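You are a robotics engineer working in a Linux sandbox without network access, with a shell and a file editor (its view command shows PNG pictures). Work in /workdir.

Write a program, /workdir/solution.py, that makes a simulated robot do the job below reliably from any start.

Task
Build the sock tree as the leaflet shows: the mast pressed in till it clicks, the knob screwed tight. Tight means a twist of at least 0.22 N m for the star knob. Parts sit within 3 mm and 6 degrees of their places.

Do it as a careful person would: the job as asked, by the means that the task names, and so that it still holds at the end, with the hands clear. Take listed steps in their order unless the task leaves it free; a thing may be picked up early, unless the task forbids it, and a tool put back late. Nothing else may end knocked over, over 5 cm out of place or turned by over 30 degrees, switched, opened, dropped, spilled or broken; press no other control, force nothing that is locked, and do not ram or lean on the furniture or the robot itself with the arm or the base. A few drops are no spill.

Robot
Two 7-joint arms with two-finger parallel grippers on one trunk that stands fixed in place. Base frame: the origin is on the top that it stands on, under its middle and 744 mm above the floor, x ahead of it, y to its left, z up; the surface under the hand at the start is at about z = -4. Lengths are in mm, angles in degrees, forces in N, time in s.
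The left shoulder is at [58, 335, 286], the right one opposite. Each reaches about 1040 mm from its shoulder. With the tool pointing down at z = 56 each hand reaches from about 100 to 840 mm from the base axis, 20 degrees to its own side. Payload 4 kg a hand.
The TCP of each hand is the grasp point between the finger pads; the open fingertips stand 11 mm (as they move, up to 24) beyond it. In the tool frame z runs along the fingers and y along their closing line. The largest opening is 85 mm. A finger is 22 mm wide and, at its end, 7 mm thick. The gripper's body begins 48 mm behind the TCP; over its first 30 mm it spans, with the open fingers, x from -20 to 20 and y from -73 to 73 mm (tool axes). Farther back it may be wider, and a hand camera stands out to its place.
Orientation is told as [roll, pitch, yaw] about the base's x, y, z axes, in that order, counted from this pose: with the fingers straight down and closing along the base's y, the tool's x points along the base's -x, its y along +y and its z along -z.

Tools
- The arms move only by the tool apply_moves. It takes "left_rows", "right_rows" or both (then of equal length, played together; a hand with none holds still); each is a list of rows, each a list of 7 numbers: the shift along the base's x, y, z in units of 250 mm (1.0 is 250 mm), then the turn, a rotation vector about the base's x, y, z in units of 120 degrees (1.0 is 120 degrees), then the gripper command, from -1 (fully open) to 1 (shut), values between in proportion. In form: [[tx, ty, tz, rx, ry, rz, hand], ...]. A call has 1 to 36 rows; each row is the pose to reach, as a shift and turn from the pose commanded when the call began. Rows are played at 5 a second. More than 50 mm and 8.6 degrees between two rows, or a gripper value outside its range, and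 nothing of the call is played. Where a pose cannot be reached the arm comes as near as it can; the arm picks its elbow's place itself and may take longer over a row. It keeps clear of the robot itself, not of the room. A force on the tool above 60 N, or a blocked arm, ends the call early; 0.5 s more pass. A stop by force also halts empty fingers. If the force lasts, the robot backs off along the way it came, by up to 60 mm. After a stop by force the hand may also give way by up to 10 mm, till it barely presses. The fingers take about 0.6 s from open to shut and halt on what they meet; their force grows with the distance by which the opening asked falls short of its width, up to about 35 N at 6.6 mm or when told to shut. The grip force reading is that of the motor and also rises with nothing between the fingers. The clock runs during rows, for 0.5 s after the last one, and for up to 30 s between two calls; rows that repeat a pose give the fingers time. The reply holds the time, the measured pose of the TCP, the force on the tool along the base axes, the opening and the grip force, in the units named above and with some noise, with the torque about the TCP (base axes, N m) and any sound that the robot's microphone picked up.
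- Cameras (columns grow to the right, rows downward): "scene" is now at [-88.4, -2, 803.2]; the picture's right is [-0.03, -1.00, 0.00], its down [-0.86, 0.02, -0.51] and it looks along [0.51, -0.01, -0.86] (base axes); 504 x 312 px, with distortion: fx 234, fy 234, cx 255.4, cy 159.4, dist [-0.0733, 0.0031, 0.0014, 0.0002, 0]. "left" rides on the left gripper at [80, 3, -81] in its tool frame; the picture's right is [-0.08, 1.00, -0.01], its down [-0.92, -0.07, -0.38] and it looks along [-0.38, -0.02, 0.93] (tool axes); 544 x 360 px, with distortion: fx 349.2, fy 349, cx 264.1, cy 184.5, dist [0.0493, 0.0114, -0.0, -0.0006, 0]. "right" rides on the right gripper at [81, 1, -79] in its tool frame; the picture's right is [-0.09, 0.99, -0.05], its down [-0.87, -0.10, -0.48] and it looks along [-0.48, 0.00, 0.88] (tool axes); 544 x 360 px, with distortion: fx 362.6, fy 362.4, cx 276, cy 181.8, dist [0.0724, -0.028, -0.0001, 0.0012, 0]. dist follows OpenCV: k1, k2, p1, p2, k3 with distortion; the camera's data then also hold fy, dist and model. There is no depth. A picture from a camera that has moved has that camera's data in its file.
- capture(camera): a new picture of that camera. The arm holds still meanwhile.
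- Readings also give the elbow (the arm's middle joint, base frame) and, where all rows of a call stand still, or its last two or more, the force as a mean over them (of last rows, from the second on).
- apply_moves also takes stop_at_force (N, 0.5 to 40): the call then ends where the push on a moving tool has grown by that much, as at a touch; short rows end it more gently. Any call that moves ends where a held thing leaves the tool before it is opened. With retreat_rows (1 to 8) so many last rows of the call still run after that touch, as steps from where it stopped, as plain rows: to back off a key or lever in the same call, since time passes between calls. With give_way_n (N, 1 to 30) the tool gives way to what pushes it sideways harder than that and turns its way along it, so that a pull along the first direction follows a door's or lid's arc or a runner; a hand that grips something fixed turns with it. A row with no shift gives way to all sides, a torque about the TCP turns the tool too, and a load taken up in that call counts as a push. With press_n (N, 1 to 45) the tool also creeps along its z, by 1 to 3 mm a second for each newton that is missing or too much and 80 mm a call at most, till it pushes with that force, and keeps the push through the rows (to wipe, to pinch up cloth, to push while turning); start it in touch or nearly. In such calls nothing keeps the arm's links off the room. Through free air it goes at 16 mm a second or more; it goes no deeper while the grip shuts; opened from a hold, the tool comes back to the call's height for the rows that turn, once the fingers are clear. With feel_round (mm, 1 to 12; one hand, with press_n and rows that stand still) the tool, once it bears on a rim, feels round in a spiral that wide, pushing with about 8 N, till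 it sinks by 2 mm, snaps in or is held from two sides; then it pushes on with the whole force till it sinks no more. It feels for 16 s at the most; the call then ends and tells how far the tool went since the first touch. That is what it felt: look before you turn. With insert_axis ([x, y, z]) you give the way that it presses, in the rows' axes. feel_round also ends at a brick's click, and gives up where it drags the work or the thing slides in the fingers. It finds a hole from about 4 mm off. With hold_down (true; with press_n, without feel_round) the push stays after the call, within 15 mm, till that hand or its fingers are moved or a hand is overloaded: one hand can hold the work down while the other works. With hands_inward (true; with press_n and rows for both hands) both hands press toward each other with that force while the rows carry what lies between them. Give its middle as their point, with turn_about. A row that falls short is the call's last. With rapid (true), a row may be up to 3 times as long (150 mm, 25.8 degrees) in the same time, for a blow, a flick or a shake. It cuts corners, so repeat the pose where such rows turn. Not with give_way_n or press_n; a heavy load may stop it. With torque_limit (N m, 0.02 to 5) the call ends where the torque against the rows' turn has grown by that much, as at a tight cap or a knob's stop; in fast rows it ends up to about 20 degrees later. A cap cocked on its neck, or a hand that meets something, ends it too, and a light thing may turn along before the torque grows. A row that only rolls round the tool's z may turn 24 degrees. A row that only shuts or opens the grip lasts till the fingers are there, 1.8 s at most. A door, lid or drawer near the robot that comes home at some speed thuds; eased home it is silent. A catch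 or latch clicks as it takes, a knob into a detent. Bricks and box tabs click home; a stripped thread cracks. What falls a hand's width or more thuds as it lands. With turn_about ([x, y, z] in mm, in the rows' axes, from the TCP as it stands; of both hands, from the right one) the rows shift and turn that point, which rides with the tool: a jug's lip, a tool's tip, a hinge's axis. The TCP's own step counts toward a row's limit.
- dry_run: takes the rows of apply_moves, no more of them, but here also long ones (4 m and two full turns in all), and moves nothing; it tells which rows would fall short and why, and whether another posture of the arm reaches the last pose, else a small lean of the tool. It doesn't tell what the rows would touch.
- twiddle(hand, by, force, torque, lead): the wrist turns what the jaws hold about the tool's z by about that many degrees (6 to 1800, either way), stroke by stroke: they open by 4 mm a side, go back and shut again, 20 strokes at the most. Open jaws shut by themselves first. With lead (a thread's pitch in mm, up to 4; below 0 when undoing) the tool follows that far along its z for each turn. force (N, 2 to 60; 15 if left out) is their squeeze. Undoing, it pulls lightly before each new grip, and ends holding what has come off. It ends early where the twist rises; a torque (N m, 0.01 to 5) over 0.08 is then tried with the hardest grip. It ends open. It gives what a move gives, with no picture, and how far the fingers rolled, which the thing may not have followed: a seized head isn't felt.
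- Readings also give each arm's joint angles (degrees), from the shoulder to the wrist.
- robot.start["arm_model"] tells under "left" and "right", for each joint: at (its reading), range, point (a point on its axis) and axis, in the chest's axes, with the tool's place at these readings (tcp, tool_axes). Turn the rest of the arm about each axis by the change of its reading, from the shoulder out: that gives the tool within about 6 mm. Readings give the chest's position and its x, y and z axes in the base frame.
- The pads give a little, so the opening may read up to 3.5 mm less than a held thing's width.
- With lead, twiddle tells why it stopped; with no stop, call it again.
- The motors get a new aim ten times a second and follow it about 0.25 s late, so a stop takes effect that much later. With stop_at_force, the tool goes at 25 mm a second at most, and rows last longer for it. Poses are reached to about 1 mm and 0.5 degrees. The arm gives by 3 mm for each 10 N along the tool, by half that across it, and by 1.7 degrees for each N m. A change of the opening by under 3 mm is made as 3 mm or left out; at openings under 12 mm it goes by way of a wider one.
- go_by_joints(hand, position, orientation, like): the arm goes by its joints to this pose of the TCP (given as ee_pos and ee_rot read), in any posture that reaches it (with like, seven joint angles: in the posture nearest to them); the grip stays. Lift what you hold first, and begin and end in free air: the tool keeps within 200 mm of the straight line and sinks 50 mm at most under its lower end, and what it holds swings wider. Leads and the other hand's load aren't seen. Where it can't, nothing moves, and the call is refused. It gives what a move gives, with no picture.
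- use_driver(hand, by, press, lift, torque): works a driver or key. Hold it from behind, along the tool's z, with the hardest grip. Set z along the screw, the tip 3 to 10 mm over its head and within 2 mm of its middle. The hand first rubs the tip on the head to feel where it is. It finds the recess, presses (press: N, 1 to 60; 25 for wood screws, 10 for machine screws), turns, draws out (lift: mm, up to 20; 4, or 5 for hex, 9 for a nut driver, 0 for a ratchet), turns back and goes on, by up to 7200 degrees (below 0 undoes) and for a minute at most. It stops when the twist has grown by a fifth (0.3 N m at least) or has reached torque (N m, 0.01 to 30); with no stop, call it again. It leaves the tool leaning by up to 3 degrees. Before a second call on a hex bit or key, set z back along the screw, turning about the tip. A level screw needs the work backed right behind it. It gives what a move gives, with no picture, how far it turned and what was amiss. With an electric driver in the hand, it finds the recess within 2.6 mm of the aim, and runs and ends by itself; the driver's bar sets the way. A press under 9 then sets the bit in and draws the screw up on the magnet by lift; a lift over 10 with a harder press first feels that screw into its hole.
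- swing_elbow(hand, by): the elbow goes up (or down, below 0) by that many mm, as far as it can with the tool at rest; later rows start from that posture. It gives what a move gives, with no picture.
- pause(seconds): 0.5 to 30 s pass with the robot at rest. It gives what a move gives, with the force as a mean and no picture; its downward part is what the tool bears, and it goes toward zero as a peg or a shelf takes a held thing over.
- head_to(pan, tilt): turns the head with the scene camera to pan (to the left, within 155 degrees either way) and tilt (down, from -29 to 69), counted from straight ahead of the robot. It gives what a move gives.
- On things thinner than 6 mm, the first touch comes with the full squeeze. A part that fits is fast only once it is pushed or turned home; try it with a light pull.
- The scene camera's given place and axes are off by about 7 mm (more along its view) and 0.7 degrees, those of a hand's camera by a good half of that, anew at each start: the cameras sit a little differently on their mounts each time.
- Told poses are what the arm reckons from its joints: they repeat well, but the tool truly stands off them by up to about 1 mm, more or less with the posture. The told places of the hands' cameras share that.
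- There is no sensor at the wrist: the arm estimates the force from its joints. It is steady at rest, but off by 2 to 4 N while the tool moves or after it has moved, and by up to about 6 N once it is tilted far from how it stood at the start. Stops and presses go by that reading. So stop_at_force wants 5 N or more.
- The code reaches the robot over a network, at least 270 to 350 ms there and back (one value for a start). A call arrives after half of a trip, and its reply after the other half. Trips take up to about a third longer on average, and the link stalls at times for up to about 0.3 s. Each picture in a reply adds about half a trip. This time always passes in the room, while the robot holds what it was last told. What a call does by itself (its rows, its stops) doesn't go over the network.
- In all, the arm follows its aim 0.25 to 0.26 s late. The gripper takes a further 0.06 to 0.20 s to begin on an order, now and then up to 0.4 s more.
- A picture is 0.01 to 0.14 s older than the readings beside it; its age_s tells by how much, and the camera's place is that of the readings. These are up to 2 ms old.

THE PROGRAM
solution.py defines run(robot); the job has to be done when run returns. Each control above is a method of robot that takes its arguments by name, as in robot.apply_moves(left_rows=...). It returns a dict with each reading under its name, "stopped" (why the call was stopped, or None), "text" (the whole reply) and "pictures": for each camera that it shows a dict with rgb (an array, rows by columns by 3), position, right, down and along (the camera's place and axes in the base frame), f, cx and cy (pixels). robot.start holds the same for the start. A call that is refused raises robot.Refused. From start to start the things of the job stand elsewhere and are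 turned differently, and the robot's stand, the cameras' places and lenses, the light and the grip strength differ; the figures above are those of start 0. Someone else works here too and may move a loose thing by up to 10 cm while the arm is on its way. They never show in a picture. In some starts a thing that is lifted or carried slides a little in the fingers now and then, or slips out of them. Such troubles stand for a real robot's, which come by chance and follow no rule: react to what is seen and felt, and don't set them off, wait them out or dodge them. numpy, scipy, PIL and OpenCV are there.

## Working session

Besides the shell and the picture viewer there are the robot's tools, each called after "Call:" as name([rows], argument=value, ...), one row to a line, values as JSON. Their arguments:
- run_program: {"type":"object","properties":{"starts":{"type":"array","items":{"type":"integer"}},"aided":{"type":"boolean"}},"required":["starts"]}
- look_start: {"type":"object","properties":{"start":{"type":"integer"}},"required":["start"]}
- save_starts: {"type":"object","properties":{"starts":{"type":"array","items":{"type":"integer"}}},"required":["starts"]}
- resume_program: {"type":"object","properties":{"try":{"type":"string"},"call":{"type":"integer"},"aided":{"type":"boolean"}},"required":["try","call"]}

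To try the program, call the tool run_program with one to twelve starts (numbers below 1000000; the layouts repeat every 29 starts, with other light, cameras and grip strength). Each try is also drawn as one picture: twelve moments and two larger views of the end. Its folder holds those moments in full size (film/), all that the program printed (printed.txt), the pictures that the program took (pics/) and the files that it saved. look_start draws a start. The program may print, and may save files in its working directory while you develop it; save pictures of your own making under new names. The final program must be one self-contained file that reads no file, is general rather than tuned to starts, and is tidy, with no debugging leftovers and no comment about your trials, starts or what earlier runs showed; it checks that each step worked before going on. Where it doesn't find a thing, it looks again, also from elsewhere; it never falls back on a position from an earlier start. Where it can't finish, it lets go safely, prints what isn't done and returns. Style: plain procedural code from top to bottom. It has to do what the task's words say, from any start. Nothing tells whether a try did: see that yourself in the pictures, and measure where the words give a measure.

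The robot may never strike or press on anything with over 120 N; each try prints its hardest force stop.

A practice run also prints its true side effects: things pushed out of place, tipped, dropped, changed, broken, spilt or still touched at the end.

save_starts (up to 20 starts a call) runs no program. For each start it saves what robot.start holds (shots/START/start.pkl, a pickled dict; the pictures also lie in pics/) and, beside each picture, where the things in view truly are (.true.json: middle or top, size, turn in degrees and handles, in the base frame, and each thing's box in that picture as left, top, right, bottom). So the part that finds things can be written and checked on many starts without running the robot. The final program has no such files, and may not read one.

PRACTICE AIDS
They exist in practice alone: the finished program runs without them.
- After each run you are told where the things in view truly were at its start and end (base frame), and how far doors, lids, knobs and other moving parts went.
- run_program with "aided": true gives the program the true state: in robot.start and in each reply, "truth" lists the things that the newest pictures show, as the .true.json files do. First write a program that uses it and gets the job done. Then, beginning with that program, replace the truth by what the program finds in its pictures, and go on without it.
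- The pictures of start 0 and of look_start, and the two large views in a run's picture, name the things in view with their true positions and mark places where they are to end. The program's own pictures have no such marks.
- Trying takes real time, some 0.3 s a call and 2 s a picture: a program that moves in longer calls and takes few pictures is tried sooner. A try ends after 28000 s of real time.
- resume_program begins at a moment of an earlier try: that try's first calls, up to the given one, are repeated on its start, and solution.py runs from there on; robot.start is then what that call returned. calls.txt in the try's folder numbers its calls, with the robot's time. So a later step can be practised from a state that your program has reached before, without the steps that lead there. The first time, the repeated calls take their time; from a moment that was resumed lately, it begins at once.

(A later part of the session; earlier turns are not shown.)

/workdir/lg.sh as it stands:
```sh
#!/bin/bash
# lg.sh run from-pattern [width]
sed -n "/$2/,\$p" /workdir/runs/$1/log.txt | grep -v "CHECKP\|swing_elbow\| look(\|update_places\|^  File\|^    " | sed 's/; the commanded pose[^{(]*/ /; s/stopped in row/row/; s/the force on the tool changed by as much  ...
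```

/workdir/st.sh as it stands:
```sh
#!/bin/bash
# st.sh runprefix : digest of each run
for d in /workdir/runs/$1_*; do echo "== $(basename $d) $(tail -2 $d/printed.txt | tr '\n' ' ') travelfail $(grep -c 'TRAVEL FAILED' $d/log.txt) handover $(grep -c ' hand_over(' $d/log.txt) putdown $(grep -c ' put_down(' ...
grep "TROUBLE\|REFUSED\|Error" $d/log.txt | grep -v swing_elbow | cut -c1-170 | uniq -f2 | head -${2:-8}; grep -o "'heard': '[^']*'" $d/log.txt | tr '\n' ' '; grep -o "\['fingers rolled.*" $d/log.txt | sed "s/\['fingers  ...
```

```bash
cd /workdir && ./st.sh 018; ./lg.sh 018_start7 'build(mast' 200 | head -90
```

```text
== 018_start0 The sock tree is built. calls 342 views 130 cpu 160 t 980.6  travelfail 16 handover 1 putdown 0 feel 0
[122 t294]  TROUBLE the arm has been moved
'heard': 'snap' 820.0] 720.0] 682.0T] 11.0T] 
== 018_start1 The sock tree is built. calls 369 views 133 cpu 149 t 1006.8  travelfail 9 handover 4 putdown 0 feel 0
[169 t401]   TROUBLE the arm slipped out
'heard': 'snap' 'heard': 'thud' 780.0] 720.0] 373.0T] 17.0T] 
== 018_start11 The sock tree is built. calls 371 views 131 cpu 152 t 1051.2  travelfail 1 handover 4 putdown 0 feel 0
[253 t580]   TROUBLE the arm has slid in the fingers
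'heard': 'snap' 830.0] 720.0] 475.0T] 11.0T] 
== 018_start13 Not done: the knob does not come tight. calls 395 views 147 cpu 158 t 1080.6  travelfail 0 handover 3 putdown 0 feel 0
[107 t270]  TROUBLE the hub has been moved
[394 t1076]  TROUBLE the knob does not come tight
'heard': 'snap' 810.0] 710.0] 720.0] 
== 018_start17 The sock tree is built. calls 354 views 130 cpu 143 t 962.9  travelfail 2 handover 2 putdown 0 feel 0
[158 t382]  TROUBLE the arm has been moved
'heard': 'snap' 930.0] 646.0T] 27.0T] 
== 018_start22 The sock tree is built. calls 348 views 127 cpu 187 t 1036.4  travelfail 53 handover 2 putdown 0 feel 0
'heard': 'snap' 830.0] 720.0] 280.0T] 11.0T] 
== 018_start7 The sock tree is built. calls 474 views 156 cpu 231 t 1361.1  travelfail 60 handover 5 putdown 5 feel 0
[69 t215]   TROUBLE the mast did not go in
[418 t1053]  TROUBLE the knob has been moved
'heard': 'snap' 870.0] 720.0] 193.0T] 11.0T] 
== 018_start8 Not done: the knob does not come tight. calls 344 views 127 cpu 164 t 1005.9  travelfail 30 handover 2 putdown 0 feel 0
[343 t1001]  TROUBLE the knob does not come tight
'heard': 'snap' 810.0] 720.0] 710.0] 
[38 t92] build(mast)
[38 t92]  locate(mast)
[42 t127]    detect(mast, [view18, view19]) -> [[0.64, <[637.3   8.9  16.5] z[ 18 -98   0] x[ -2   0 100]>], [0.32, <[ 600.2 -301.     7.8] z[99 13  0] x[   1   -8 -100]>]] 4s
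[42 t127]  options 295 [('2.57', 'right', '[ 0.   0.  71.8]', '0'), ('2.65', 'right', '[ 0.   0.  71.8]', '0'), ('3.15', 'right', '[ 0.   0.  89.7]', '0.30')]
[46 t143]  unmoved(mast, view20) -> True 
[46 t143]  grasp(right, mast, {..}, <[651.8 -73.3  28.5] z[-11  70 -71] x[-14  70  70]>)
[47 t143]   > apply_moves {'stop_at_force': 9} STOP: None  ([651.6, -73.4, 28.3], 'F', [-2.9, 0.4, -0.4], 'M', [0.01, -0.25, -0.22], 'w', 43.2)
[48 t148]   shut 21.2 42.6 [-3.3, 0.3, -0.2]
[48 t148]  -> True
[49 t150]  insert(right)
[52 t156]   look_on(right, <[ 499.4 -120.4   15.7] z[  0   0 100] x[-12  99   0]>)
[53 t159]    TRAVEL FAILED travel(left, <[ 371.1 -119.5  109. ] z[ 99  -3 -14] x[  7 -75  65]>) [ 15.8  20.1  37.1  79.  -12.1  84.8  71.2] None
[53 t159]    TRAVEL FAILED travel(left, <[ 444.6 -156.   205.4] z[ 40  29 -87] x[-49 -73 -47]>) [ 15.8  20.1  37.1  79.  -12.1  84.8  71.2] None
[53 t159]    TRAVEL FAILED travel(left, <[ 433.7 -169.1  194. ] z[ 49  39 -78] x[-45 -65 -61]>) [ 15.8  20.1  37.1  79.  -12.1  84.8  71.2] None
[53 t159]    TRAVEL FAILED travel(left, <[ 433.6 -167.2  194.8] z[ 50  39 -78] x[-79 -17 -59]>) [ 15.8  20.1  37.1  79.  -12.1  84.8  71.2] None
[53 t159]    TRAVEL FAILED travel(left, <[ 425.  -180.2  181.1] z[ 56  48 -68] x[-40 -56 -73]>) [ 15.8  20.1  37.1  79.  -12.1  84.8  71.2] None
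[55 t172]    TRAVEL FAILED travel(left, <[ 372.8 -129.3  117.8] z[ 99   5 -16] x[ 6 78 63]>) [ 43.   22.8  41.8  76.6 -15.1  86.  -55.8] None
[55 t172]    TRAVEL FAILED travel(left, <[ 456.6 -166.2  206.9] z[ 31  38 -87] x[-71 -51 -48]>) [ 43.   22.8  41.8  76.6 -15.1  86.  -55.8] None
[55 t172]    TRAVEL FAILED travel(left, <[ 443.1 -177.4  195.3] z[ 42  46 -78] x[-63 -48 -61]>) [ 43.   22.8  41.8  76.6 -15.1  86.  -55.8] None
[55 t172]    TRAVEL FAILED travel(left, <[385.5 -74.2 133.2] z[ 87 -36 -33] x[-33 -93  15]>) [ 43.   22.8  41.8  76.6 -15.1  86.  -55.8] None
[55 t172]    TRAVEL FAILED travel(left, <[ 426.3 -186.1  177.9] z[ 56  53 -64] x[-79  11 -60]>) [ 43.   22.8  41.8  76.6 -15.1  86.  -55.8] None
[55 t172]    TRAVEL FAILED travel(left, <[ 433.6 -167.2  194.8] z[ 50  39 -78] x[-79 -17 -59]>) [ 43.   22.8  41.8  76.6 -15.1  86.  -55.8] None
[55 t172]    TRAVEL FAILED travel(left, <[ 371.1 -119.5  109. ] z[ 99  -3 -14] x[  7 -75  65]>) [ 43.   22.8  41.8  76.6 -15.1  86.  -55.8] None
[55 t172]    TRAVEL FAILED travel(left, <[ 447.7 -166.8  202.9] z[ 37  36 -85] x[-12 -89 -44]>) [ 43.   22.8  41.8  76.6 -15.1  86.  -55.8] None
[55 t172]    TRAVEL FAILED travel(left, <[ 433.7 -169.1  194. ] z[ 49  39 -78] x[-45 -65 -61]>) [ 43.   22.8  41.8  76.6 -15.1  86.  -55.8] None
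[55 t172]    TRAVEL FAILED travel(left, <[ 372.8 -129.3  117.8] z[ 99   5 -16] x[ 6 78 63]>) [ 43.   22.8  41.8  76.6 -15.1  86.  -55.8] None
[55 t172]    TRAVEL FAILED travel(left, <[ 444.6 -156.   205.4] z[ 40  29 -87] x[-49 -73 -47]>) [ 43.   22.8  41.8  76.6 -15.1  86.  -55.8] None
[55 t172]    TRAVEL FAILED travel(left, <[ 425.  -180.2  181.1] z[ 56  48 -68] x[-40 -56 -73]>) [ 43.   22.8  41.8  76.6 -15.1  86.  -55.8] None
[55 t172]    TRAVEL FAILED travel(left, <[ 456.6 -166.2  206.9] z[ 31  38 -87] x[-71 -51 -48]>) [ 43.   22.8  41.8  76.6 -15.1  86.  -55.8] None
[55 t172]    TRAVEL FAILED travel(left, <[ 426.3 -186.1  177.9] z[ 56  53 -64] x[-79  11 -60]>) [ 43.   22.8  41.8  76.6 -15.1  86.  -55.8] None
[55 t172]    TRAVEL FAILED travel(left, <[ 443.1 -177.4  195.3] z[ 42  46 -78] x[-63 -48 -61]>) [ 43.   22.8  41.8  76.6 -15.1  86.  -55.8] None
[55 t172]    TRAVEL FAILED travel(left, <[ 382.1 -172.9  254.7] z[ 45  31 -84] x[-89  27 -38]>) [ 43.   22.8  41.8  76.6 -15.1  86.  -55.8] None
[55 t172]    TRAVEL FAILED travel(left, <[ 388.9 -177.6  257.9] z[ 43  23 -87] x[-75 -45 -48]>) [ 43.   22.8  41.8  76.6 -15.1  86.  -55.8] None
[55 t172]    TRAVEL FAILED travel(left, <[ 397.7 -219.8  242.7] z[ 53  35 -77] x[ 27 -93 -24]>) [ 43.   22.8  41.8  76.6 -15.1  86.  -55.8] None
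[55 t172]    TRAVEL FAILED travel(left, <[597.3  18.3 209.4] z[-45 -59 -67] x[ 15  69 -71]>) [ 43.   22.8  41.8  76.6 -15.1  86.  -55.8] None
[55 t172]    TRAVEL FAILED travel(left, <[594.2  -3.3 233.5] z[-35 -55 -76] x[ 81  23 -54]>) [ 43.   22.8  41.8  76.6 -15.1  86.  -55.8] None
[57 t192]   -> True
[59 t192]   see_tree([foot], [ 499.4 -120.4   31.2], [view21, view23]) -> 0.66 
[59 t192]      tree d [ 0.  -0.2  0.2] [-0.3]
[59 t192]   see_held(right, [view23, view24]) -> 0.48 
[59 t192]      seat d [-0.  -0.2 -0.9] [ 0.   0.1 -0.1] c [ 498.9 -120.6  184.1] ([499.0, -120.0, 183.0], 97.0, 0)
[61 t196]   > apply_moves {'stop_at_force': 7} STOP: None  ([497.6, -110.2, 137.0], 'F', [-0.7, 0.1, -0.7], 'M', [-0.19, -0.08, 0.12], 'w', 20.8)
[63 t198]   see_tree([foot], [ 499.4 -120.4   31.2], [view21, view25]) -> 0.65 
[63 t198]      tree d [ 0.  0. -0.] [-0.1]
[63 t198]   see_held(right, [view25, view26]) -> 0.52 
[63 t198]      seat d [0.3 0.3 0.3] [-0.   0.   0.1] c [ 498.9 -121.4  174.9] ([499.0, -121.0, 174.0], 96.0, 0)
[65 t202]   > apply_moves {'stop_at_force': 7} STOP: None  ([498.3, -109.4, 133.3], 'F', [-1.4, -0.2, -0.8], 'M', [-0.12, -0.15, 0.16], 'w', 20.8)
[65 t203]   lower(right, <[ 498.2 -109.5   99.1] z[  8 -70 -71] x[ -8  70 -71]>, 5)
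[66 t203]    > apply_moves {'stop_at_force': 6} STOP: row 25 (right hand): touch ([498.3, -109.3, 101.6], 'F', [-0.6, -0.9, 1.8], 'M', [0.11, -0.16, 0.15], 'w', 20.8)
[68 t209]   see_held(right, [view27, view28]) -> 0.45 
[68 t209]      seat d [ 6.1 -0.4 -3.5] [  0.  -11.3  -0.1] c [ 497.4 -103.9  136.6] ([500.0, -120.0, 139.0], 97.0, 0)
[68 t209]   astray(mast, <[ 500.2 -128.1   17.9] z[-2 20 98] x[-12  97 -20]>, <[ 499.5 -120.6   15.9] z[  0   0 100] x[-11  99   0]>) -> [7.80, 11.59] 
[69 t215]   TROUBLE the mast did not go in
[69 t215] build(mast)
[69 t215]  insert(right)
[73 t224]   look_on(right, <[ 499.5 -120.6   15.9] z[  0   0 100] x[-11  99   0]>)
[74 t228]    TRAVEL FAILED travel(left, <[ 376.7 -114.1  131.8] z[ 95  -7 -31] x[ 13 -81  57]>) [ 5.9 18.8 22.1 78.7 -7.2 83.9 73.2] None
[75 t233]    TRAVEL FAILED travel(left, <[ 373.4 -129.5  117.8] z[ 99   5 -16] x[ 6 78 63]>) [ 40.8  22.5  38.1  76.  -13.6  86.2 -57.5] None
[75 t233]    TRAVEL FAILED travel(left, <[ 371.7 -119.6  109. ] z[ 99  -3 -14] x[  7 -75  65]>) [ 40.8  22.5  38.1  76.  -13.6  86.2 -57.5] None
[75 t233]    TRAVEL FAILED travel(left, <[ 434.3 -169.3  193.9] z[ 49  39 -78] x[-45 -65 -61]>) [ 40.8  22.5  38.1  76.  -13.6  86.2 -57.5] None
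[75 t233]    TRAVEL FAILED travel(left, <[ 425.6 -180.3  181. ] z[ 56  48 -68] x[-40 -56 -73]>) [ 40.8  22.5  38.1  76.  -13.6  86.2 -57.5] None
[75 t233]    TRAVEL FAILED travel(left, <[ 372.7 -126.6  114.9] z[ 99   2 -16] x[16  2 99]>) [ 40.8  22.5  38.1  76.  -13.6  86.2 -57.5] None
[75 t233]    TRAVEL FAILED travel(left, <[385.8 -99.3 150.4] z[ 89 -19 -42] x[45 55 70]>) [ 40.8  22.5  38.1  76.  -13.6  86.2 -57.5] None
[75 t233]    TRAVEL FAILED travel(left, <[384.8 -90.2 143.7] z[ 88 -26 -40] x[ 13 -68  72]>) [ 40.8  22.5  38.1  76.  -13.6  86.2 -57.5] None
[75 t233]    TRAVEL FAILED travel(left, <[386.1 -74.3 133.2] z[ 87 -36 -33] x[-33 -93  15]>) [ 40.8  22.5  38.1  76.  -13.6  86.2 -57.5] None
[75 t233]    TRAVEL FAILED travel(left, <[ 374.  -114.2  121.5] z[ 98  -8 -20] x[22 39 89]>) [ 40.8  22.5  38.1  76.  -13.6  86.2 -57.5] None
[75 t233]    TRAVEL FAILED travel(left, <[ 373.4 -129.5  117.8] z[ 99   5 -16] x[ 6 78 63]>) [ 40.8  22.5  38.1  76.  -13.6  86.2 -57.5] None
[75 t233]    TRAVEL FAILED travel(left, <[ 376.7 -114.1  131.8] z[ 95  -7 -31] x[ 13 -81  57]>) [ 40.8  22.5  38.1  76.  -13.6  86.2 -57.5] None
[75 t233]    TRAVEL FAILED travel(left, <[ 371.7 -119.6  109. ] z[ 99  -3 -14] x[  7 -75  65]>) [ 40.8  22.5  38.1  76.  -13.6  86.2 -57.5] None
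[75 t233]    TRAVEL FAILED travel(left, <[ 434.3 -169.3  193.9] z[ 49  39 -78] x[-45 -65 -61]>) [ 40.8  22.5  38.1  76.  -13.6  86.2 -57.5] None
[75 t233]    TRAVEL FAILED travel(left, <[ 425.6 -180.3  181. ] z[ 56  48 -68] x[-40 -56 -73]>) [ 40.8  22.5  38.1  76.  -13.6  86.2 -57.5] None
[75 t233]    TRAVEL FAILED travel(left, <[385.8 -99.3 150.4] z[ 89 -19 -42] x[45 55 70]>) [ 40.8  22.5  38.1  76.  -13.6  86.2 -57.5] None
[75 t233]    TRAVEL FAILED travel(left, <[ 372.7 -126.6  114.9] z[ 99   2 -16] x[16  2 99]>) [ 40.8  22.5  38.1  76.  -13.6  86.2 -57.5] None
[75 t233]    TRAVEL FAILED travel(left, <[ 445.2 -156.2  205.4] z[ 40  29 -87] x[-49 -73 -47]>) [ 40.8  22.5  38.1  76.  -13.6  86.2 -57.5] None
[75 t233]    TRAVEL FAILED travel(left, <[384.8 -90.2 143.7] z[ 88 -26 -40] x[ 13 -68  72]>) [ 40.8  22.5  38.1  76.  -13.6  86.2 -57.5] None
[75 t233]    TRAVEL FAILED travel(left, <[ 426.9 -186.2  177.9] z[ 56  53 -64] x[-79  11 -60]>) [ 40.8  22.5  38.1  76.  -13.6  86.2 -57.5] None
[77 t252]   -> True
[79 t252]   see_tree([foot], [ 499.5 -120.6   31.3], [view29, view31]) -> 0.69 
[79 t252]      tree d [-0.2  0.1 -0. ] [0.5]
[79 t252]   see_held(right, [view31, view32]) -> 0.56 
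[79 t252]      seat d [-6.1  0.3  3.2] [-0.  11.3  0. ] c [ 501.7 -137.1  183.5] ([502.0, -137.0, 183.0], 97.0, 11)
[81 t257]   > apply_moves {'stop_at_force': 7} STOP: None  ([497.6, -109.9, 136.7], 'F', [-0.4, -0.7, 0.4], 'M', [0.04, 0.02, 0.1], 'w', 20.8)
[83 t258]   see_tree([foot], [ 499.5 -120.6   31.3], [view29, view33]) -> 0.70 
[83 t258]      tree d [-0.   0.  -0.1] [-0.1]
[83 t258]   see_held(right, [view33, view34]) -> 0.51 
[83 t258]      seat d [ 0.  -0.2  0.1] [-0.  0. -0.] c [ 498.7 -120.9  174.7] ([499.0, -121.0, 174.0], 97.0, 0)
[85 t262]   > apply_moves {'stop_at_force': 7} STOP: None  ([498.8, -109.1, 133.3], 'F', [-1.5, -0.5, -1.1], 'M', [-0.13, -0.12, 0.26], 'w', 20.8)
[85 t263]   lower(right, <[ 498.1 -109.5   98.9] z[  9 -70 -71] x[ -9  70 -71]>, 5)
[86 t263]    > apply_moves {'stop_at_force': 6} STOP: row 25 (right hand): touch ([498.0, -109.6, 101.6], 'F', [0.3, -1.0, 1.9], 'M', [0.11, 0.07, 0.08], 'w', 20.8)
[88 t269]   see_held(right, [view35, view36]) -> 0.41 
```

```bash
cd /workdir && cat show.py dv.py && ./py show.py 018_start7:27+ 018_start7:28+ 018_start7:35+ 018_start7:36+
```

```text
"""show.py run:view[+] ... ; + draws the state saved with the next view, - draws nothing"""
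import sys
from dv import *
ims=[]; sc=1; cols=2
for a in sys.argv[1:]:
    if a[0]=='x': sc=int(a[1:]); continue
    if a[0]=='c': cols=int(a[1:]); continue
    if ':' in a: r,a=a.split(':')
    n=int(a.rstrip('+-')); v=vload(r,n)
    if a[-1]=='+': vload(r,n+1)
    im=draw(v,[] if a[-1]=='-' else items(v),sc); im=cv2.resize(im,(544*sc,360*sc)); cv2.putText(im,f"{r}:{a} {v['camera']}",(4,14),0,.5,(0,255,255),1); ims.append(im)
grid(ims,min(cols,len(ims)))
import pickle,cv2,numpy as np
def load(s): return pickle.load(open(f'/workdir/data/{s}.pkl','rb'))
def grid(ims,cols,out='tmp/a.png',sc=1):
    ims=[cv2.resize(i,None,fx=sc,fy=sc,interpolation=cv2.INTER_AREA) if sc!=1 else i for i in ims]
    while len(ims)%cols: ims.append(ims[0]*0)
    cv2.imwrite('/workdir/'+out,np.vstack([np.hstack(ims[i:i+cols]) for i in range(0,len(ims),cols)]))
def bgr(c): return c['rgb'][:,:,::-1].copy()
STARTS=[0,1,2,4,7,8,11,13,14,16,17,19,20,22,24]
import glob,time
def source(parts='abcd'):
    s=''.join(open(f).read() for f in sorted(glob.glob('/workdir/src/*.py')) if f.split('/')[-1][0] in parts)
    return s
exec(compile(source('abcdefgh'),'solution','exec'))
def mkview(c):
    h=c['hand']; v=dict(c,camera=h,own=np.zeros((0,4,4)),eye=frame(c['position'],c['along'],c['right']))
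    if h!='scene':
        v['tool']=v['eye']@inv(TOLD[h]); v['own']=v['tool']@finger_boxes(c['opening'])
    return develop(v)
def tru(D,n): return [t for t in D['start']['truth'] if n in t['name']]
def setup(s):
    D=load(s); RIG.update(D['start']); SITE.clear(); PLACE.clear(); SITE.update(gain={},scale=1.0,fixed={},screens=np.zeros((0,4,4)))
    for h in HANDS:
        M=[inv(c['tool'])@frame(c['position'],c['along'],c['right']) for c in D['foot']+D['close'] if c['hand']==h]
        c=D['start']['pictures'][h]; TOLD[h]=MOUNT[h]=inv(tool_pose(h))@frame(c['position'],c['along'],c['right']); D['M'+h]=M
    return D
def draw(v,items,sc=1,crop=None,blockers=()):
    im=bgr(v); im=cv2.convertScaleAbs(im,alpha=min(2,130/np.median(im))); im=cv2.resize(im,None,fx=sc,fy=sc,interpolation=cv2.INTER_CUBIC); allp=[]
    for form,at in items:
        i,px,n,o=visible_edges(form,at,v); allp.append(px)
        for p,oo in zip(px,o):
            q=tuple(np.round(((p+.5)*sc-.5)*16).astype(int)); cv2.circle(im,q,12 if sc>1 else 4,(255,0,255) if oo else (0,200,0),-1,cv2.LINE_AA,4)
    if crop:
        p=np.concatenate(allp); c=(p.min(0)+p.max(0))/2*sc if len(p) else (0,0)
        im=cv2.getRectSubPix(im,crop,(float(int(c[0]))+.5,float(int(c[1]))+.5))
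    return im
def calib(D):
    f=tru(D,'foot')[0]; F=pose([*f['centre'][:2],f['foot_top_z'][0]],Z*f['yaw']); SITE['scale']=f['size'][0]/150
    V=[mkview(c) for c in D['foot']+D['survey']]
    for h in HANDS:
        px=[]
        for v in V:
            if v['camera']==h:
                P=carry(F,np.c_[ring(100,60),np.zeros(60)]); px.append(sample(v['rgb'].astype(np.float32),project(v,P[in_sight(v,P)])))
        SITE['gain'][h]=1/np.median(np.concatenate(px),0)
    V=[develop(v) for v in V]
    F2,q=calibrate(V,F); V=[develop(v) for v in V]
    return F,F2,q,V
np.set_printoptions(suppress=True,precision=1,linewidth=200)
def site(s):
    D=setup(s); F,F2,q,V=calib(D); b=tru(D,'board')[0]; SITE['level']=F2[2,3]; PLACE['foot']=F2
    SITE['board']=pose([*b['centre'][:2],0],Z*b['yaw']); balance_colours(V); fit_board(V[-8:])
    l=tru(D,'leaflet')[0]; L=pose([*l['centre'][:2],F2[2,3]-9],Z*l['yaw'])
    if L[:3,1]@(np.array(b['centre'])-l['centre'])>0: L=L@pose(turn=Z*180)
    L=L@pose((0,-96,0)); SITE['fixed']['leaflet']=np.array([L@pose(turn=X*62)@box((-214,214),(-2,302),(-8,2)),L@box((-180,180),(125,200),(0,230))])
    return D,V
def quick(s):
    st,V,n,C,S,M,P=pickle.load(open(f'/workdir/data/site{s}.pkl','rb'))
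    RIG.update(st); SITE.clear(); SITE.update(S); SITE['screens']=SITE['fixed']['leaflet'][:1]; MOUNT.update(M); PLACE.clear(); PLACE.update(P)
    return dict(start=st),V[:n],V[n:],C
def restore(st):
    for k,v in st.items():
        if k=='_N': continue
        g=globals()[k]; g.clear(); (g.extend if k in('BUILT','HEARD') else g.update)(v)
    GRIPS.clear()
def rundir(r):
    return glob.glob(f'/workdir/runs/*{r}')[-1] if not r.startswith('runs') else '/workdir/'+r
def state(r,n): restore(pickle.load(open(f'{rundir(r)}/state_{n}.pkl','rb')))
def vload(r,n,keep=False):
    d=pickle.load(open(f'{rundir(r)}/v{n:03d}.pkl','rb'))
    if not keep: restore(d['state'])
    v=d['view']; v['rgb']=cv2.imdecode(v['rgb'],1); v['truth']=d['truth']; return develop(v)
def items(v):
    held=[h['name'] for h in HELD.values()]
    return [(shape(n),at) for n,at in PLACE.items() if n not in held]+[(shape(h['name']),(v['tool'] if k==v['camera'] else tool_pose(k))@h['seat']) for k,h in HELD.items()]
def why(hand,goal,onward=None,most=14):
    start, load, others = tool_pose(hand), load_boxes(hand), obstacles(hand)
    first, last = gaps(np.array([start @ load, goal @ load]), others)
    print('from',lean_and_yaw(start),'to',lean_and_yaw(goal),'gaps',first,last,'strain',strain(hand,goal),joints_of(hand))
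    tail = [] if onward is None else line(goal, onward, 30)
    for k,st in enumerate(ways(hand,start,goal)):
        if k>=most: break
        path=through(st,32); fine=np.array(through(st,15))
        needed = np.minimum(first + 0.15 * norm(fine[:, :3, 3] - start[:3, 3]), last + 0.15 * norm(fine[:, :3, 3] - goal[:3, 3]))
        g=gaps(fine[:, None] @ load, others, 20.0)-np.minimum(needed - 1.5, 18)
        j=joints_of(hand); msg='ok'; lg=99
        for i,p in enumerate(path+tail):
            f=follow(hand,[p],j)
            if not f: msg=f'stuck {i}/{len(path)}'; break
            j=f[0]; lg=min(lg,gaps(f[1][:,1:],others).min())
        print(k,f'z{st[1][2]:.0f} yaw{st[-1][5]-st[0][5]:.0f} gap {g.min():.0f}@{g.argmin()}/{len(g)} link {lg:.0f}',msg,j.round())
def P(at,z,x): return frame(at,z,x)
```

View /workdir/tmp/a.png

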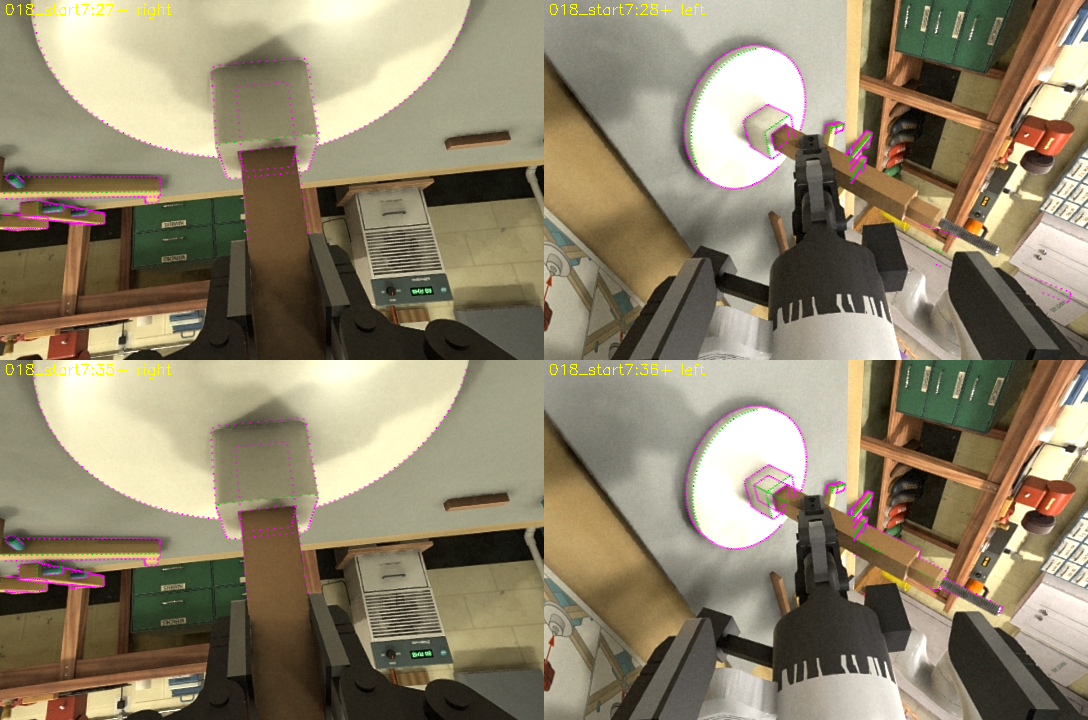

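```bash
cd /workdir && cat src/c_see.py
```

```text
# ---------------------------------------------------------------- pictures

def hands_in_view(hand, tool):
    """The boxes of a hand's own fingers, and of the other hand where that is at work."""
    other = OTHER[hand]
    busy = tool_pose(other) @ hand_boxes(opening_of(other)) if other in HELD else []
    return np.array([*tool @ finger_boxes(opening_of(hand)), *busy])


def make_view(picture, camera):
    """A picture with its lens, the camera's pose and the boxes of the hands that may be in its way."""
    view = dict(picture, camera=camera, own=np.zeros((0, 4, 4)))
    view["eye"] = frame(picture["position"], picture["along"], picture["right"])
    if camera in HANDS:
        view["tool"] = view["eye"] @ inv(TOLD[camera])
        view["own"] = hands_in_view(camera, view["tool"])
    return develop(view)


def develop(view):
    """Brings a view in line with what is known of its camera's place and colour cast."""
    gain = SITE["gain"].get(view["camera"], np.full(3, 1 / 128))
    view["image"] = cv2.GaussianBlur((view["rgb"] * gain).astype(np.float32), (0, 0), 0.7)
    if view["camera"] in HANDS:
        view["eye"] = view["tool"] @ MOUNT[view["camera"]]
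    return view


def snap(camera):
    return make_view(RIG["robot"].capture(camera=camera)["pictures"][camera], camera)


def distort(view, x, y):
    k1, k2, p1, p2, k3 = view["dist"]
    r2 = np.minimum(x * x + y * y, 3.0)
    radial = 1 + r2 * (k1 + r2 * (k2 + r2 * k3))
    return np.stack([x * radial + 2 * p1 * x * y + p2 * (r2 + 2 * x * x),
                     y * radial + 2 * p2 * x * y + p1 * (r2 + 2 * y * y)], -1)


def project(view, points, eye=None):
    eye = view["eye"] if eye is None else eye
    local = (points - eye[:3, 3]) @ eye[:3, :3]
    flat = np.clip(local[..., :2] / np.maximum(local[..., 2:], 1e-3), -4, 4)
    return distort(view, flat[..., 0], flat[..., 1]) * (view["f"], view["fy"]) + (view["cx"], view["cy"])


def rays(view, pixels):
    wanted = (np.asarray(pixels, float) - (view["cx"], view["cy"])) / (view["f"], view["fy"])
    flat = wanted
    for _ in range(12):
        flat = flat + wanted - distort(view, flat[..., 0], flat[..., 1])
    return unit(np.concatenate([flat, np.ones_like(flat[..., :1])], -1) @ view["eye"][:3, :3].T)


def at_height(view, pixels, height):
    eye, way = view["eye"][:3, 3], rays(view, pixels)
    return eye + way * (height - eye[2]) / np.minimum(way[..., 2:], -1e-3)


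def sample(image, pixels):
    """The picture's values between its pixels."""
    flat = pixels.reshape(-1, 2).astype(np.float32)
    padded = np.zeros((len(flat) // 1024 + 1, 1024, 2), np.float32)
    padded.reshape(-1, 2)[:len(flat)] = flat
    values = cv2.remap(image, padded, None, cv2.INTER_LINEAR, borderMode=cv2.BORDER_REPLICATE)
    return values.reshape(-1, *image.shape[2:])[:len(flat)].reshape(pixels.shape[:-1] + image.shape[2:])


def in_picture(view, pixels, margin=3):
    return ((pixels > margin) & (pixels < np.array(view["rgb"].shape[1::-1]) - 1 - margin)).all(-1)


def behind(points, eye, solids):
    """Which points are hidden from the eye by convex solids, each given by its planes."""
    if not len(solids) or not len(points):
        return np.zeros(len(points), bool)
    planes = np.concatenate(solids)
    firsts = np.cumsum([0] + [len(solid) for solid in solids[:-1]])
    near = points @ planes[:, :3].T + planes[:, 3] + 0.1 * norm(planes[:, :3])
    far = planes[:, :3] @ eye + planes[:, 3]
    crossing = near / (near - far + 1e-12)
    enters = np.maximum.reduceat(np.where(near > far, crossing, 0), firsts, 1)
    leaves = np.minimum.reduceat(np.where(near > far, 1, crossing), firsts, 1)
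    return (np.maximum(enters, 0) < np.minimum(leaves, 1)).any(1)


def box_solids(boxes, grow=1.0):
    sides = inv(boxes)[:, :3]
    planes = np.concatenate([sides, -sides], 1)
    planes[..., 3] -= 1 + grow * norm(planes[..., :3])
    return list(planes)


def in_sight(view, points):
    solids = box_solids(np.concatenate([view["own"], SITE["screens"]]), 2.0)
    return in_picture(view, project(view, points)) & ~behind(points, view["eye"][:3, 3], solids)


def likeness(rgb, colour):
    """From 0 to 1, how well values fit a colour. The board's grey is (1, 1, 1)."""
    red, green, blue = np.moveaxis(np.log(np.maximum(rgb, 0) + 0.06), -1, 0)
    if colour == "teal":
        measure = (green - red - 0.05) / 0.25
    elif colour == "red":
        measure = (red - green - 0.33) / 0.2
    elif colour == "wood":
        measure = (red - blue - 0.1) / 0.2
    elif colour == "white":
        measure = (0.4 - np.abs(red - blue) - np.abs(red - green) / 2) / 0.15
    else:
        measure = np.ones_like(red)
    return np.clip(measure, 0, 1)


# ---------------------------------------------------------------- fitting shapes to pictures

def visible_edges(form, at, view):
    """The edge points that the view shows: their numbers, pixels, outward normals, and which are outline."""
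    eye = carry(inv(at), view["eye"][:3, 3])
    toward = unit(eye - form["points"])
    one, two = dot(toward, form["faces"]), dot(toward, form["other faces"])
    outline = (np.maximum(one, two) > 0) & (np.minimum(one, two) <= 0)
    outline &= (form["colour"] != "hole") | (one > 0.3)
    crease = (np.minimum(one, two) > 0.25) & (dot(form["faces"], form["other faces"]) < 0.5)
    index = np.nonzero(outline | crease)[0]
    index = index[in_sight(view, carry(at, form["points"][index]))]
    lifted = form["points"][index] + 0.15 * form["outward"][index] * (form["colour"][index] != "hole")[:, None]
    index = index[~behind(lifted, eye, form["solids"])]
    points = form["points"][index]
    pixels = project(view, carry(at, points))
    tangents = project(view, carry(at, points + form["tangents"][index])) - pixels
    normals = unit(tangents[:, ::-1] * (1, -1))
    outward = project(view, carry(at, points + form["outward"][index])) - pixels
    return index, pixels, normals * np.where(dot(normals, outward) < 0, -1, 1)[:, None], outline[index]


def contrast(change, level):
    """The strength of a change of colour; a change of hue counts for more than a shadow's."""
    relative = change / (level + 0.15)
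    shade = relative.mean(-1)
    return np.sqrt(shade ** 2 + 4 * ((relative - shade[..., None]) ** 2).sum(-1))


def match_edges(form, at, view, reach):
    """Looks for each visible edge point along its normal, up to reach pixels either way."""
    index, pixels, normals, outline = visible_edges(form, at, view)
    steps = np.arange(-np.ceil(reach) - 3, np.ceil(reach) + 3.1, 0.5)
    lines = pixels[:, None] + normals[:, None] * steps[:, None]
    sideways = (normals[:, ::-1] * (1.2, -1.2))[:, None]
    strips = sample(view["image"], np.array([lines - sideways, lines, lines + sideways]))
    profile = strips.mean(0)
    level = profile.mean(1, keepdims=True)
    strength = contrast(profile[:, 7:-3] - profile[:, 3:-7], level) / 2
    skew = contrast(strips[2, :, 6:-6] - strips[0, :, 6:-6], level) / 2.4
    before, peak, after = strength[:, :-2], strength[:, 1:-1], strength[:, 2:]
    inner, outer, steps = profile[:, 2:-10], profile[:, 10:-2], steps[6:-6]
    worth = np.clip((peak - 1.5 * skew) / (peak + 0.015), 0, 1) * (peak >= before) * (peak > after)
    for colour in set(form["colour"][index]):
        these = form["colour"][index] == colour
        if colour == "hole":
            worth[these] *= inner[these].sum(-1) > outer[these].sum(-1)
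        else:
            worth[these] *= 0.15 + 0.85 * likeness(inner[these], colour)
            if colour in ("teal", "red", "wood"):
                worth[these & outline] *= 1 - 0.3 * likeness(outer[these & outline], colour)
    best = np.arange(len(index)), (worth * np.exp(-0.5 * (steps / reach) ** 2)).argmax(1)
    bend = np.minimum(before[best] + after[best] - 2 * peak[best], -1e-9)
    offset = steps[best[1]] + np.clip(0.25 * (before[best] - after[best]) / bend, -0.5, 0.5)
    return dict(view=view, piece=form["piece"][index], points=form["points"][index], normals=normals, offset=offset,
                found=pixels + normals * offset[:, None], worth=worth[best], outline=outline)


def misses(match, at, eye=None):
    return dot(project(match["view"], carry(at, match["points"]), eye) - match["found"], match["normals"])


def settle(residuals, worth, start, spread, width):
    """Robust least squares. The unknowns are expected within their spread of zero."""
    x = np.array(start, float)
    for _ in range(3):
        now = residuals(x)
        slope = np.array([residuals(x + 0.01 * step) - now for step in np.eye(len(x))]) / 0.01
        weighted = slope * worth / (1 + (now / width) ** 2) ** 2 / max(width, 1.0) ** 2
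        x -= np.linalg.solve(weighted @ slope.T + np.diag(1 / np.square(spread)), weighted @ now + x / np.square(spread))
    return x


def support(matches):
    """From 0 to 1, how much of a shape's outline the pictures bear out. Small pieces count for more than their share."""
    hits = np.concatenate([(m["worth"] * np.exp(-0.5 * (m["offset"] / 1.2) ** 2))[m["outline"]] for m in matches])
    pieces = np.concatenate([m["piece"][m["outline"]] for m in matches])
    weights = 1 / np.sqrt(np.bincount(pieces)[pieces])
    return hits @ weights / (weights.sum() + 0.6)


def fit(form, at, views, reaches=(8, 5, 3, 2, 2), spread=(5, 5, 5, 5, 5, 5), pivot=None):
    """Moves a shape till its edges lie on the pictures'. Gives its pose and its support.

    The spread tells how far it may shift along, and turn about, the axes of the pivot
    (the base's axes through the shape's middle, if none is given); two more numbers
    let it stretch by so many percent along the first two.
    """
    pivot = pose(carry(at, form["points"].mean(0))) if pivot is None else pivot
    rest, x = inv(pivot) @ at, np.zeros(len(spread))

    def moved(x):
        stretch = np.ones(4)
        stretch[:len(x) - 6] += x[6:] / 100
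        return pivot @ pose(x[:3], x[3:6]) * stretch @ rest

    for reach in reaches:
        matches = [match_edges(form, moved(x), view, reach) for view in views]
        worth = np.concatenate([m["worth"] * np.where(m["outline"], 1, 0.3) for m in matches])
        x = settle(lambda x: np.concatenate([misses(m, moved(x)) for m in matches]), worth, x, spread, 0.7 * reach)
    return moved(x), support([match_edges(form, moved(x), view, 2) for view in views])


def calibrate(views, foot):
    """Finds, from views of the foot, its pose, the kit's scale and how the hand cameras really sit."""
    form, told = shape("foot"), dict(MOUNT)
    spread = np.array([20, 20, 20, 0.02, 0.02, 20, 10] + [1.5, 1.5, 1.5, 0.15, 0.15, 0.15] * 2)
    x = np.zeros(len(spread))

    def state(x):
        at = foot @ pose(x[:3], x[3:6]) @ np.diag([1 + x[6] / 100] * 3 + [1])
        return at, {hand: told[hand] @ pose(x[k:k + 3], x[k + 3:k + 6]) for hand, k in zip(HANDS, (7, 13))}

    def residuals(x):
        at, mounts = state(x)
        return np.concatenate([misses(m, at, m["view"]["tool"] @ mounts[m["view"]["camera"]]) for m in matches])

    for reach in (14, 10, 6, 4, 2, 2):
        at, mounts = state(x)
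        matches = [match_edges(form, at, dict(view, eye=view["tool"] @ mounts[view["camera"]]), reach) for view in views]
        x = settle(residuals, np.concatenate([m["worth"] for m in matches]), x, spread, 0.7 * reach)
    MOUNT.update(state(x)[1])
    SITE["scale"] *= 1 + x[6] / 100
    return foot @ pose(x[:3], x[3:6]), support(matches)
```

```bash
cd /workdir && ./lg.sh 018_start7 'build(hub' 190 | grep -v "TRAVEL F\|tree d\|see_tree\|apply_moves\|lower\|look_on\|> True\|astray\|check_built" | grep -n "build(\|put_down\|hand_over\|options\|TROUBLE\|detect(knob\|detect(disc\|detect(hub" | cut -c1-220
```

```text
1:[102 t305] build(hub)
3:[106 t311]    detect(hub, [view40, view41]) -> [[0.82, <[ 765.6 -190.5   -0.3] z[  0   0 100] x[99 13  0]>]] 
4:[106 t311]  options 38 [('0.57', 'right', '[ 0.   0.  15.8]', '0'), ('0.83', 'right', '[ 0.   0.  15.8]', '0'), ('1.26', 'right', '[ 0.   0.  15.8]', '0')]
16:[134 t369] build(arm)
19:[140 t386]  options 99 [('5.70', 'left', '[109.1   0.    6.1]', '200.00'), ('5.70', 'left', '[109.1   0.    6.1]', '200.00'), ('5.85', 'left', '[102.4   0.    6.1]', '200.00')]
22:[148 t412]  hand_over(left, list42)
37:[181 t481] build(arm)
40:[186 t492]  options 233 [('4.29', 'left', '[116.1   0.    6.1]', '200.00'), ('4.44', 'left', '[109.1   0.    6.1]', '200.00'), ('4.56', 'left', '[116.1   0.    6.1]', '200.00')]
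43:[192 t509]  hand_over(left, list54)
58:[225 t582] build(arm)
61:[230 t593]  options 301 [('4.23', 'left', '[116.1   0.    6.1]', '200.00'), ('4.43', 'left', '[109.1   0.    6.1]', '200.00'), ('4.53', 'left', '[102.4   0.    6.1]', '200.00')]
64:[236 t608]  hand_over(left, list48)
79:[269 t680] build(arm)
82:[274 t690]  options 306 [('6.37', 'left', '[116.1   0.    6.1]', '200.00'), ('6.37', 'left', '[116.1   0.    6.1]', '200.00'), ('6.37', 'left', '[109.1   0.    6.1]', '200.00')]
85:[280 t708]  hand_over(left, list48)
100:[313 t780] build(disc)
102:[318 t794]    detect(disc, [view113, view114]) -> [[0.70, <[776.6   7.6  -1.2] z[ -1  -1 100] x[100   2   1]>]] 
103:[318 t794]  options 76 [('2.03', 'left', '[ 0.   0.  13.7]', '0'), ('2.11', 'right', '[ 0.   0.  13.7]', '0'), ('2.24', 'left', '[ 0.   0.  13.7]', '0')]
115:[345 t845] build(knob)
117:[350 t855]    detect(knob, [view126, view127]) -> [[0.48, <[680.6  45.4   8.3] z[-26  97   2] x[-94 -25 -24]>]] 
118:[350 t855]  options 35 [('13.65', 'left', '[ 0.   0.  13.7]', '100.00'), ('13.81', 'left', '[ 0.   0.  13.7]', '100.00'), ('14.07', 'left', '[ 0.   0.  13.7]', '100.00')]
121:[356 t868]  put_down(left)
124:[365 t901]    detect(knob, [view129, view130]) -> [[0.53, <[331.2 -48.8  17.7] z[ -9 -99  -7] x[100  -9  -5]>]] 
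125:[365 t901]  options 56 [('9.74', 'left', '[ 0.   0.  13.7]', '100.00'), ('10.36', 'left', '[ 0.   0.  13.7]', '100.00'), ('13.67', 'left', '[ 0.   0.  13.7]', '100.00')]
128:[372 t922]  put_down(left)
131:[380 t945]    detect(knob, [view132, view133]) -> [[0.57, <[245.1 -79.1  15.6] z[10 99  4] x[-96  11 -24]>]] 
132:[380 t945]  options 78 [('14.00', 'left', '[ 0.   0.  13.7]', '100.00'), ('14.18', 'left', '[ 0.   0.  13.7]', '100.00'), ('14.63', 'left', '[ 0.   0.  13.7]', '100.00')]
135:[386 t960]  put_down(left)
138:[394 t975]    detect(knob, [view135, view136]) -> [[0.57, <[252.9 -80.8  17.2] z[  8 100   1] x[-99   8   9]>]] 
139:[394 t975]  options 100 [('8.91', 'right', '[ 0.   0.  13.7]', '100.00'), ('9.14', 'right', '[ 0.   0.  13.7]', '100.00'), ('13.16', 'left', '[ 0.   0.  13.7]', '100.00')]
142:[406 t1017]  put_down(left)
145:[415 t1048]    detect(knob, [view138, view139]) -> [[0.57, <[333.6 -50.5  16.6] z[  -9 -100    4] x[ 99  -9 -13]>]] 
146:[415 t1048]  options 56 [('13.33', 'left', '[ 0.   0.  13.7]', '100.00'), ('13.59', 'left', '[ 0.   0.  13.7]', '100.00'), ('13.85', 'left', '[ 0.   0.  13.7]', '100.00')]
148:[418 t1053]  TROUBLE the knob has been moved
149:[418 t1053] build(knob)
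151:[423 t1069]    detect(knob, [view141, view142]) -> [[0.55, <[289.4 -96.8  17.2] z[-49 -87  -1] x[ 84 -47 -29]>]] 
152:[423 t1069]  options 19 [('14.51', 'right', '[ 0.   0.  13.7]', '100.00'), ('15.02', 'right', '[ 0.   0.  13.7]', '100.00'), ('15.38', 'left', '[ 0.   0.  13.7]', '100.00')]
155:[429 t1089]  put_down(right)
157:[429 t1089]  hand_over(right, [[3.37, {..}], [3.37, {..}], [3.76, {..}], [3.76, {..}]])
```

```bash
cd /workdir && grep -n "TROUBLE" -B22 runs/018_start1/log.txt | grep -v CHECKP | cut -c1-220 | head -30
```

```text
165-[152 t352]  let_go(right)
166-[154 t358]  check_built(arm 3, <[429.4 -34.4 202.4] z[  0   0 100] x[100 -10   0]>, right)
167-[156 t358]   astray(arm 3, <[430.2 -34.7 202. ] z[  8   0 100] x[ 99 -10  -8]>, <[429.4 -34.4 202.4] z[  0   0 100] x[100 -10   0]>) -> [0.90, 4.80] 
169-[156 t358] build(arm)
170-[156 t358]  locate(arm 2)
171-[159 t369]   look([left, right], arr(26, 3), 215) -> view60 
172-[161 t376]   look([left], arr(26, 3), 215, list8) -> view61 
173-[161 t376]   update_places(arm, [view60, view61])
174-[161 t376]    detect(arm, [view60, view61]) -> [[0.56, <[ 502.1 -358.9    8.2] z[ 95 -32  -1] x[32 95  0]>], [0.40, <[ 595.5 -425.     2.3] z[-2 95 30] x[-100   -1   -3]>]] 
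175-[161 t376]  options 93 [('5.13', 'right', '[105.2   0.    5.5]', '200.00'), ('5.13', 'right', '[105.2   0.    5.5]', '200.00'), ('5.14', 'right', '[98.9  0.   5.5]', '200.00')]
177-[165 t390]  unmoved(arm 2, view62) -> True 
178-[165 t390]  grasp(right, arm 2, {..}, <[ 541.1 -261.    28.6] z[  -1    0 -100] x[32 95  0]>)
179-[166 t390]   > apply_moves {'stop_at_force': 9} STOP: None  ([540.7, -261.1, 28.7], 'F', [0.7, -0.3, -0.4], 'M', [0.36, 0.27, 0.14], 'w', 33.2)
180-[167 t395]   shut 11.6 28.2 [0.6, -0.3, -0.2]
181-[167 t395]  -> True
183-[168 t397]  hand_over(right, list40)
184-[169 t397]   > apply_moves {} STOP: stopped in row 15 (right hand): the held thing left the tool; the commanded pose is now the measured one {'heard': 'thud'} ([506.5, -281.5, 141.7], 'F', [-0.5, 1.0, -1.1], 'M', [0.
185-[169 t401]   TRAVEL FAILED travel(right, <[ 447.  -315.1  141.9] z[ 19  68 -71] x[-96  -2 -27]>, <[ 436.5 -352.6  180.8] z[ 19  68 -71] x[-96  -2 -27]>) [-17.7  29.8 -17.7 105.1 -11.2  43.4  -8.9] stopped in row 15 (
187:[169 t401]   TROUBLE the arm slipped out
```

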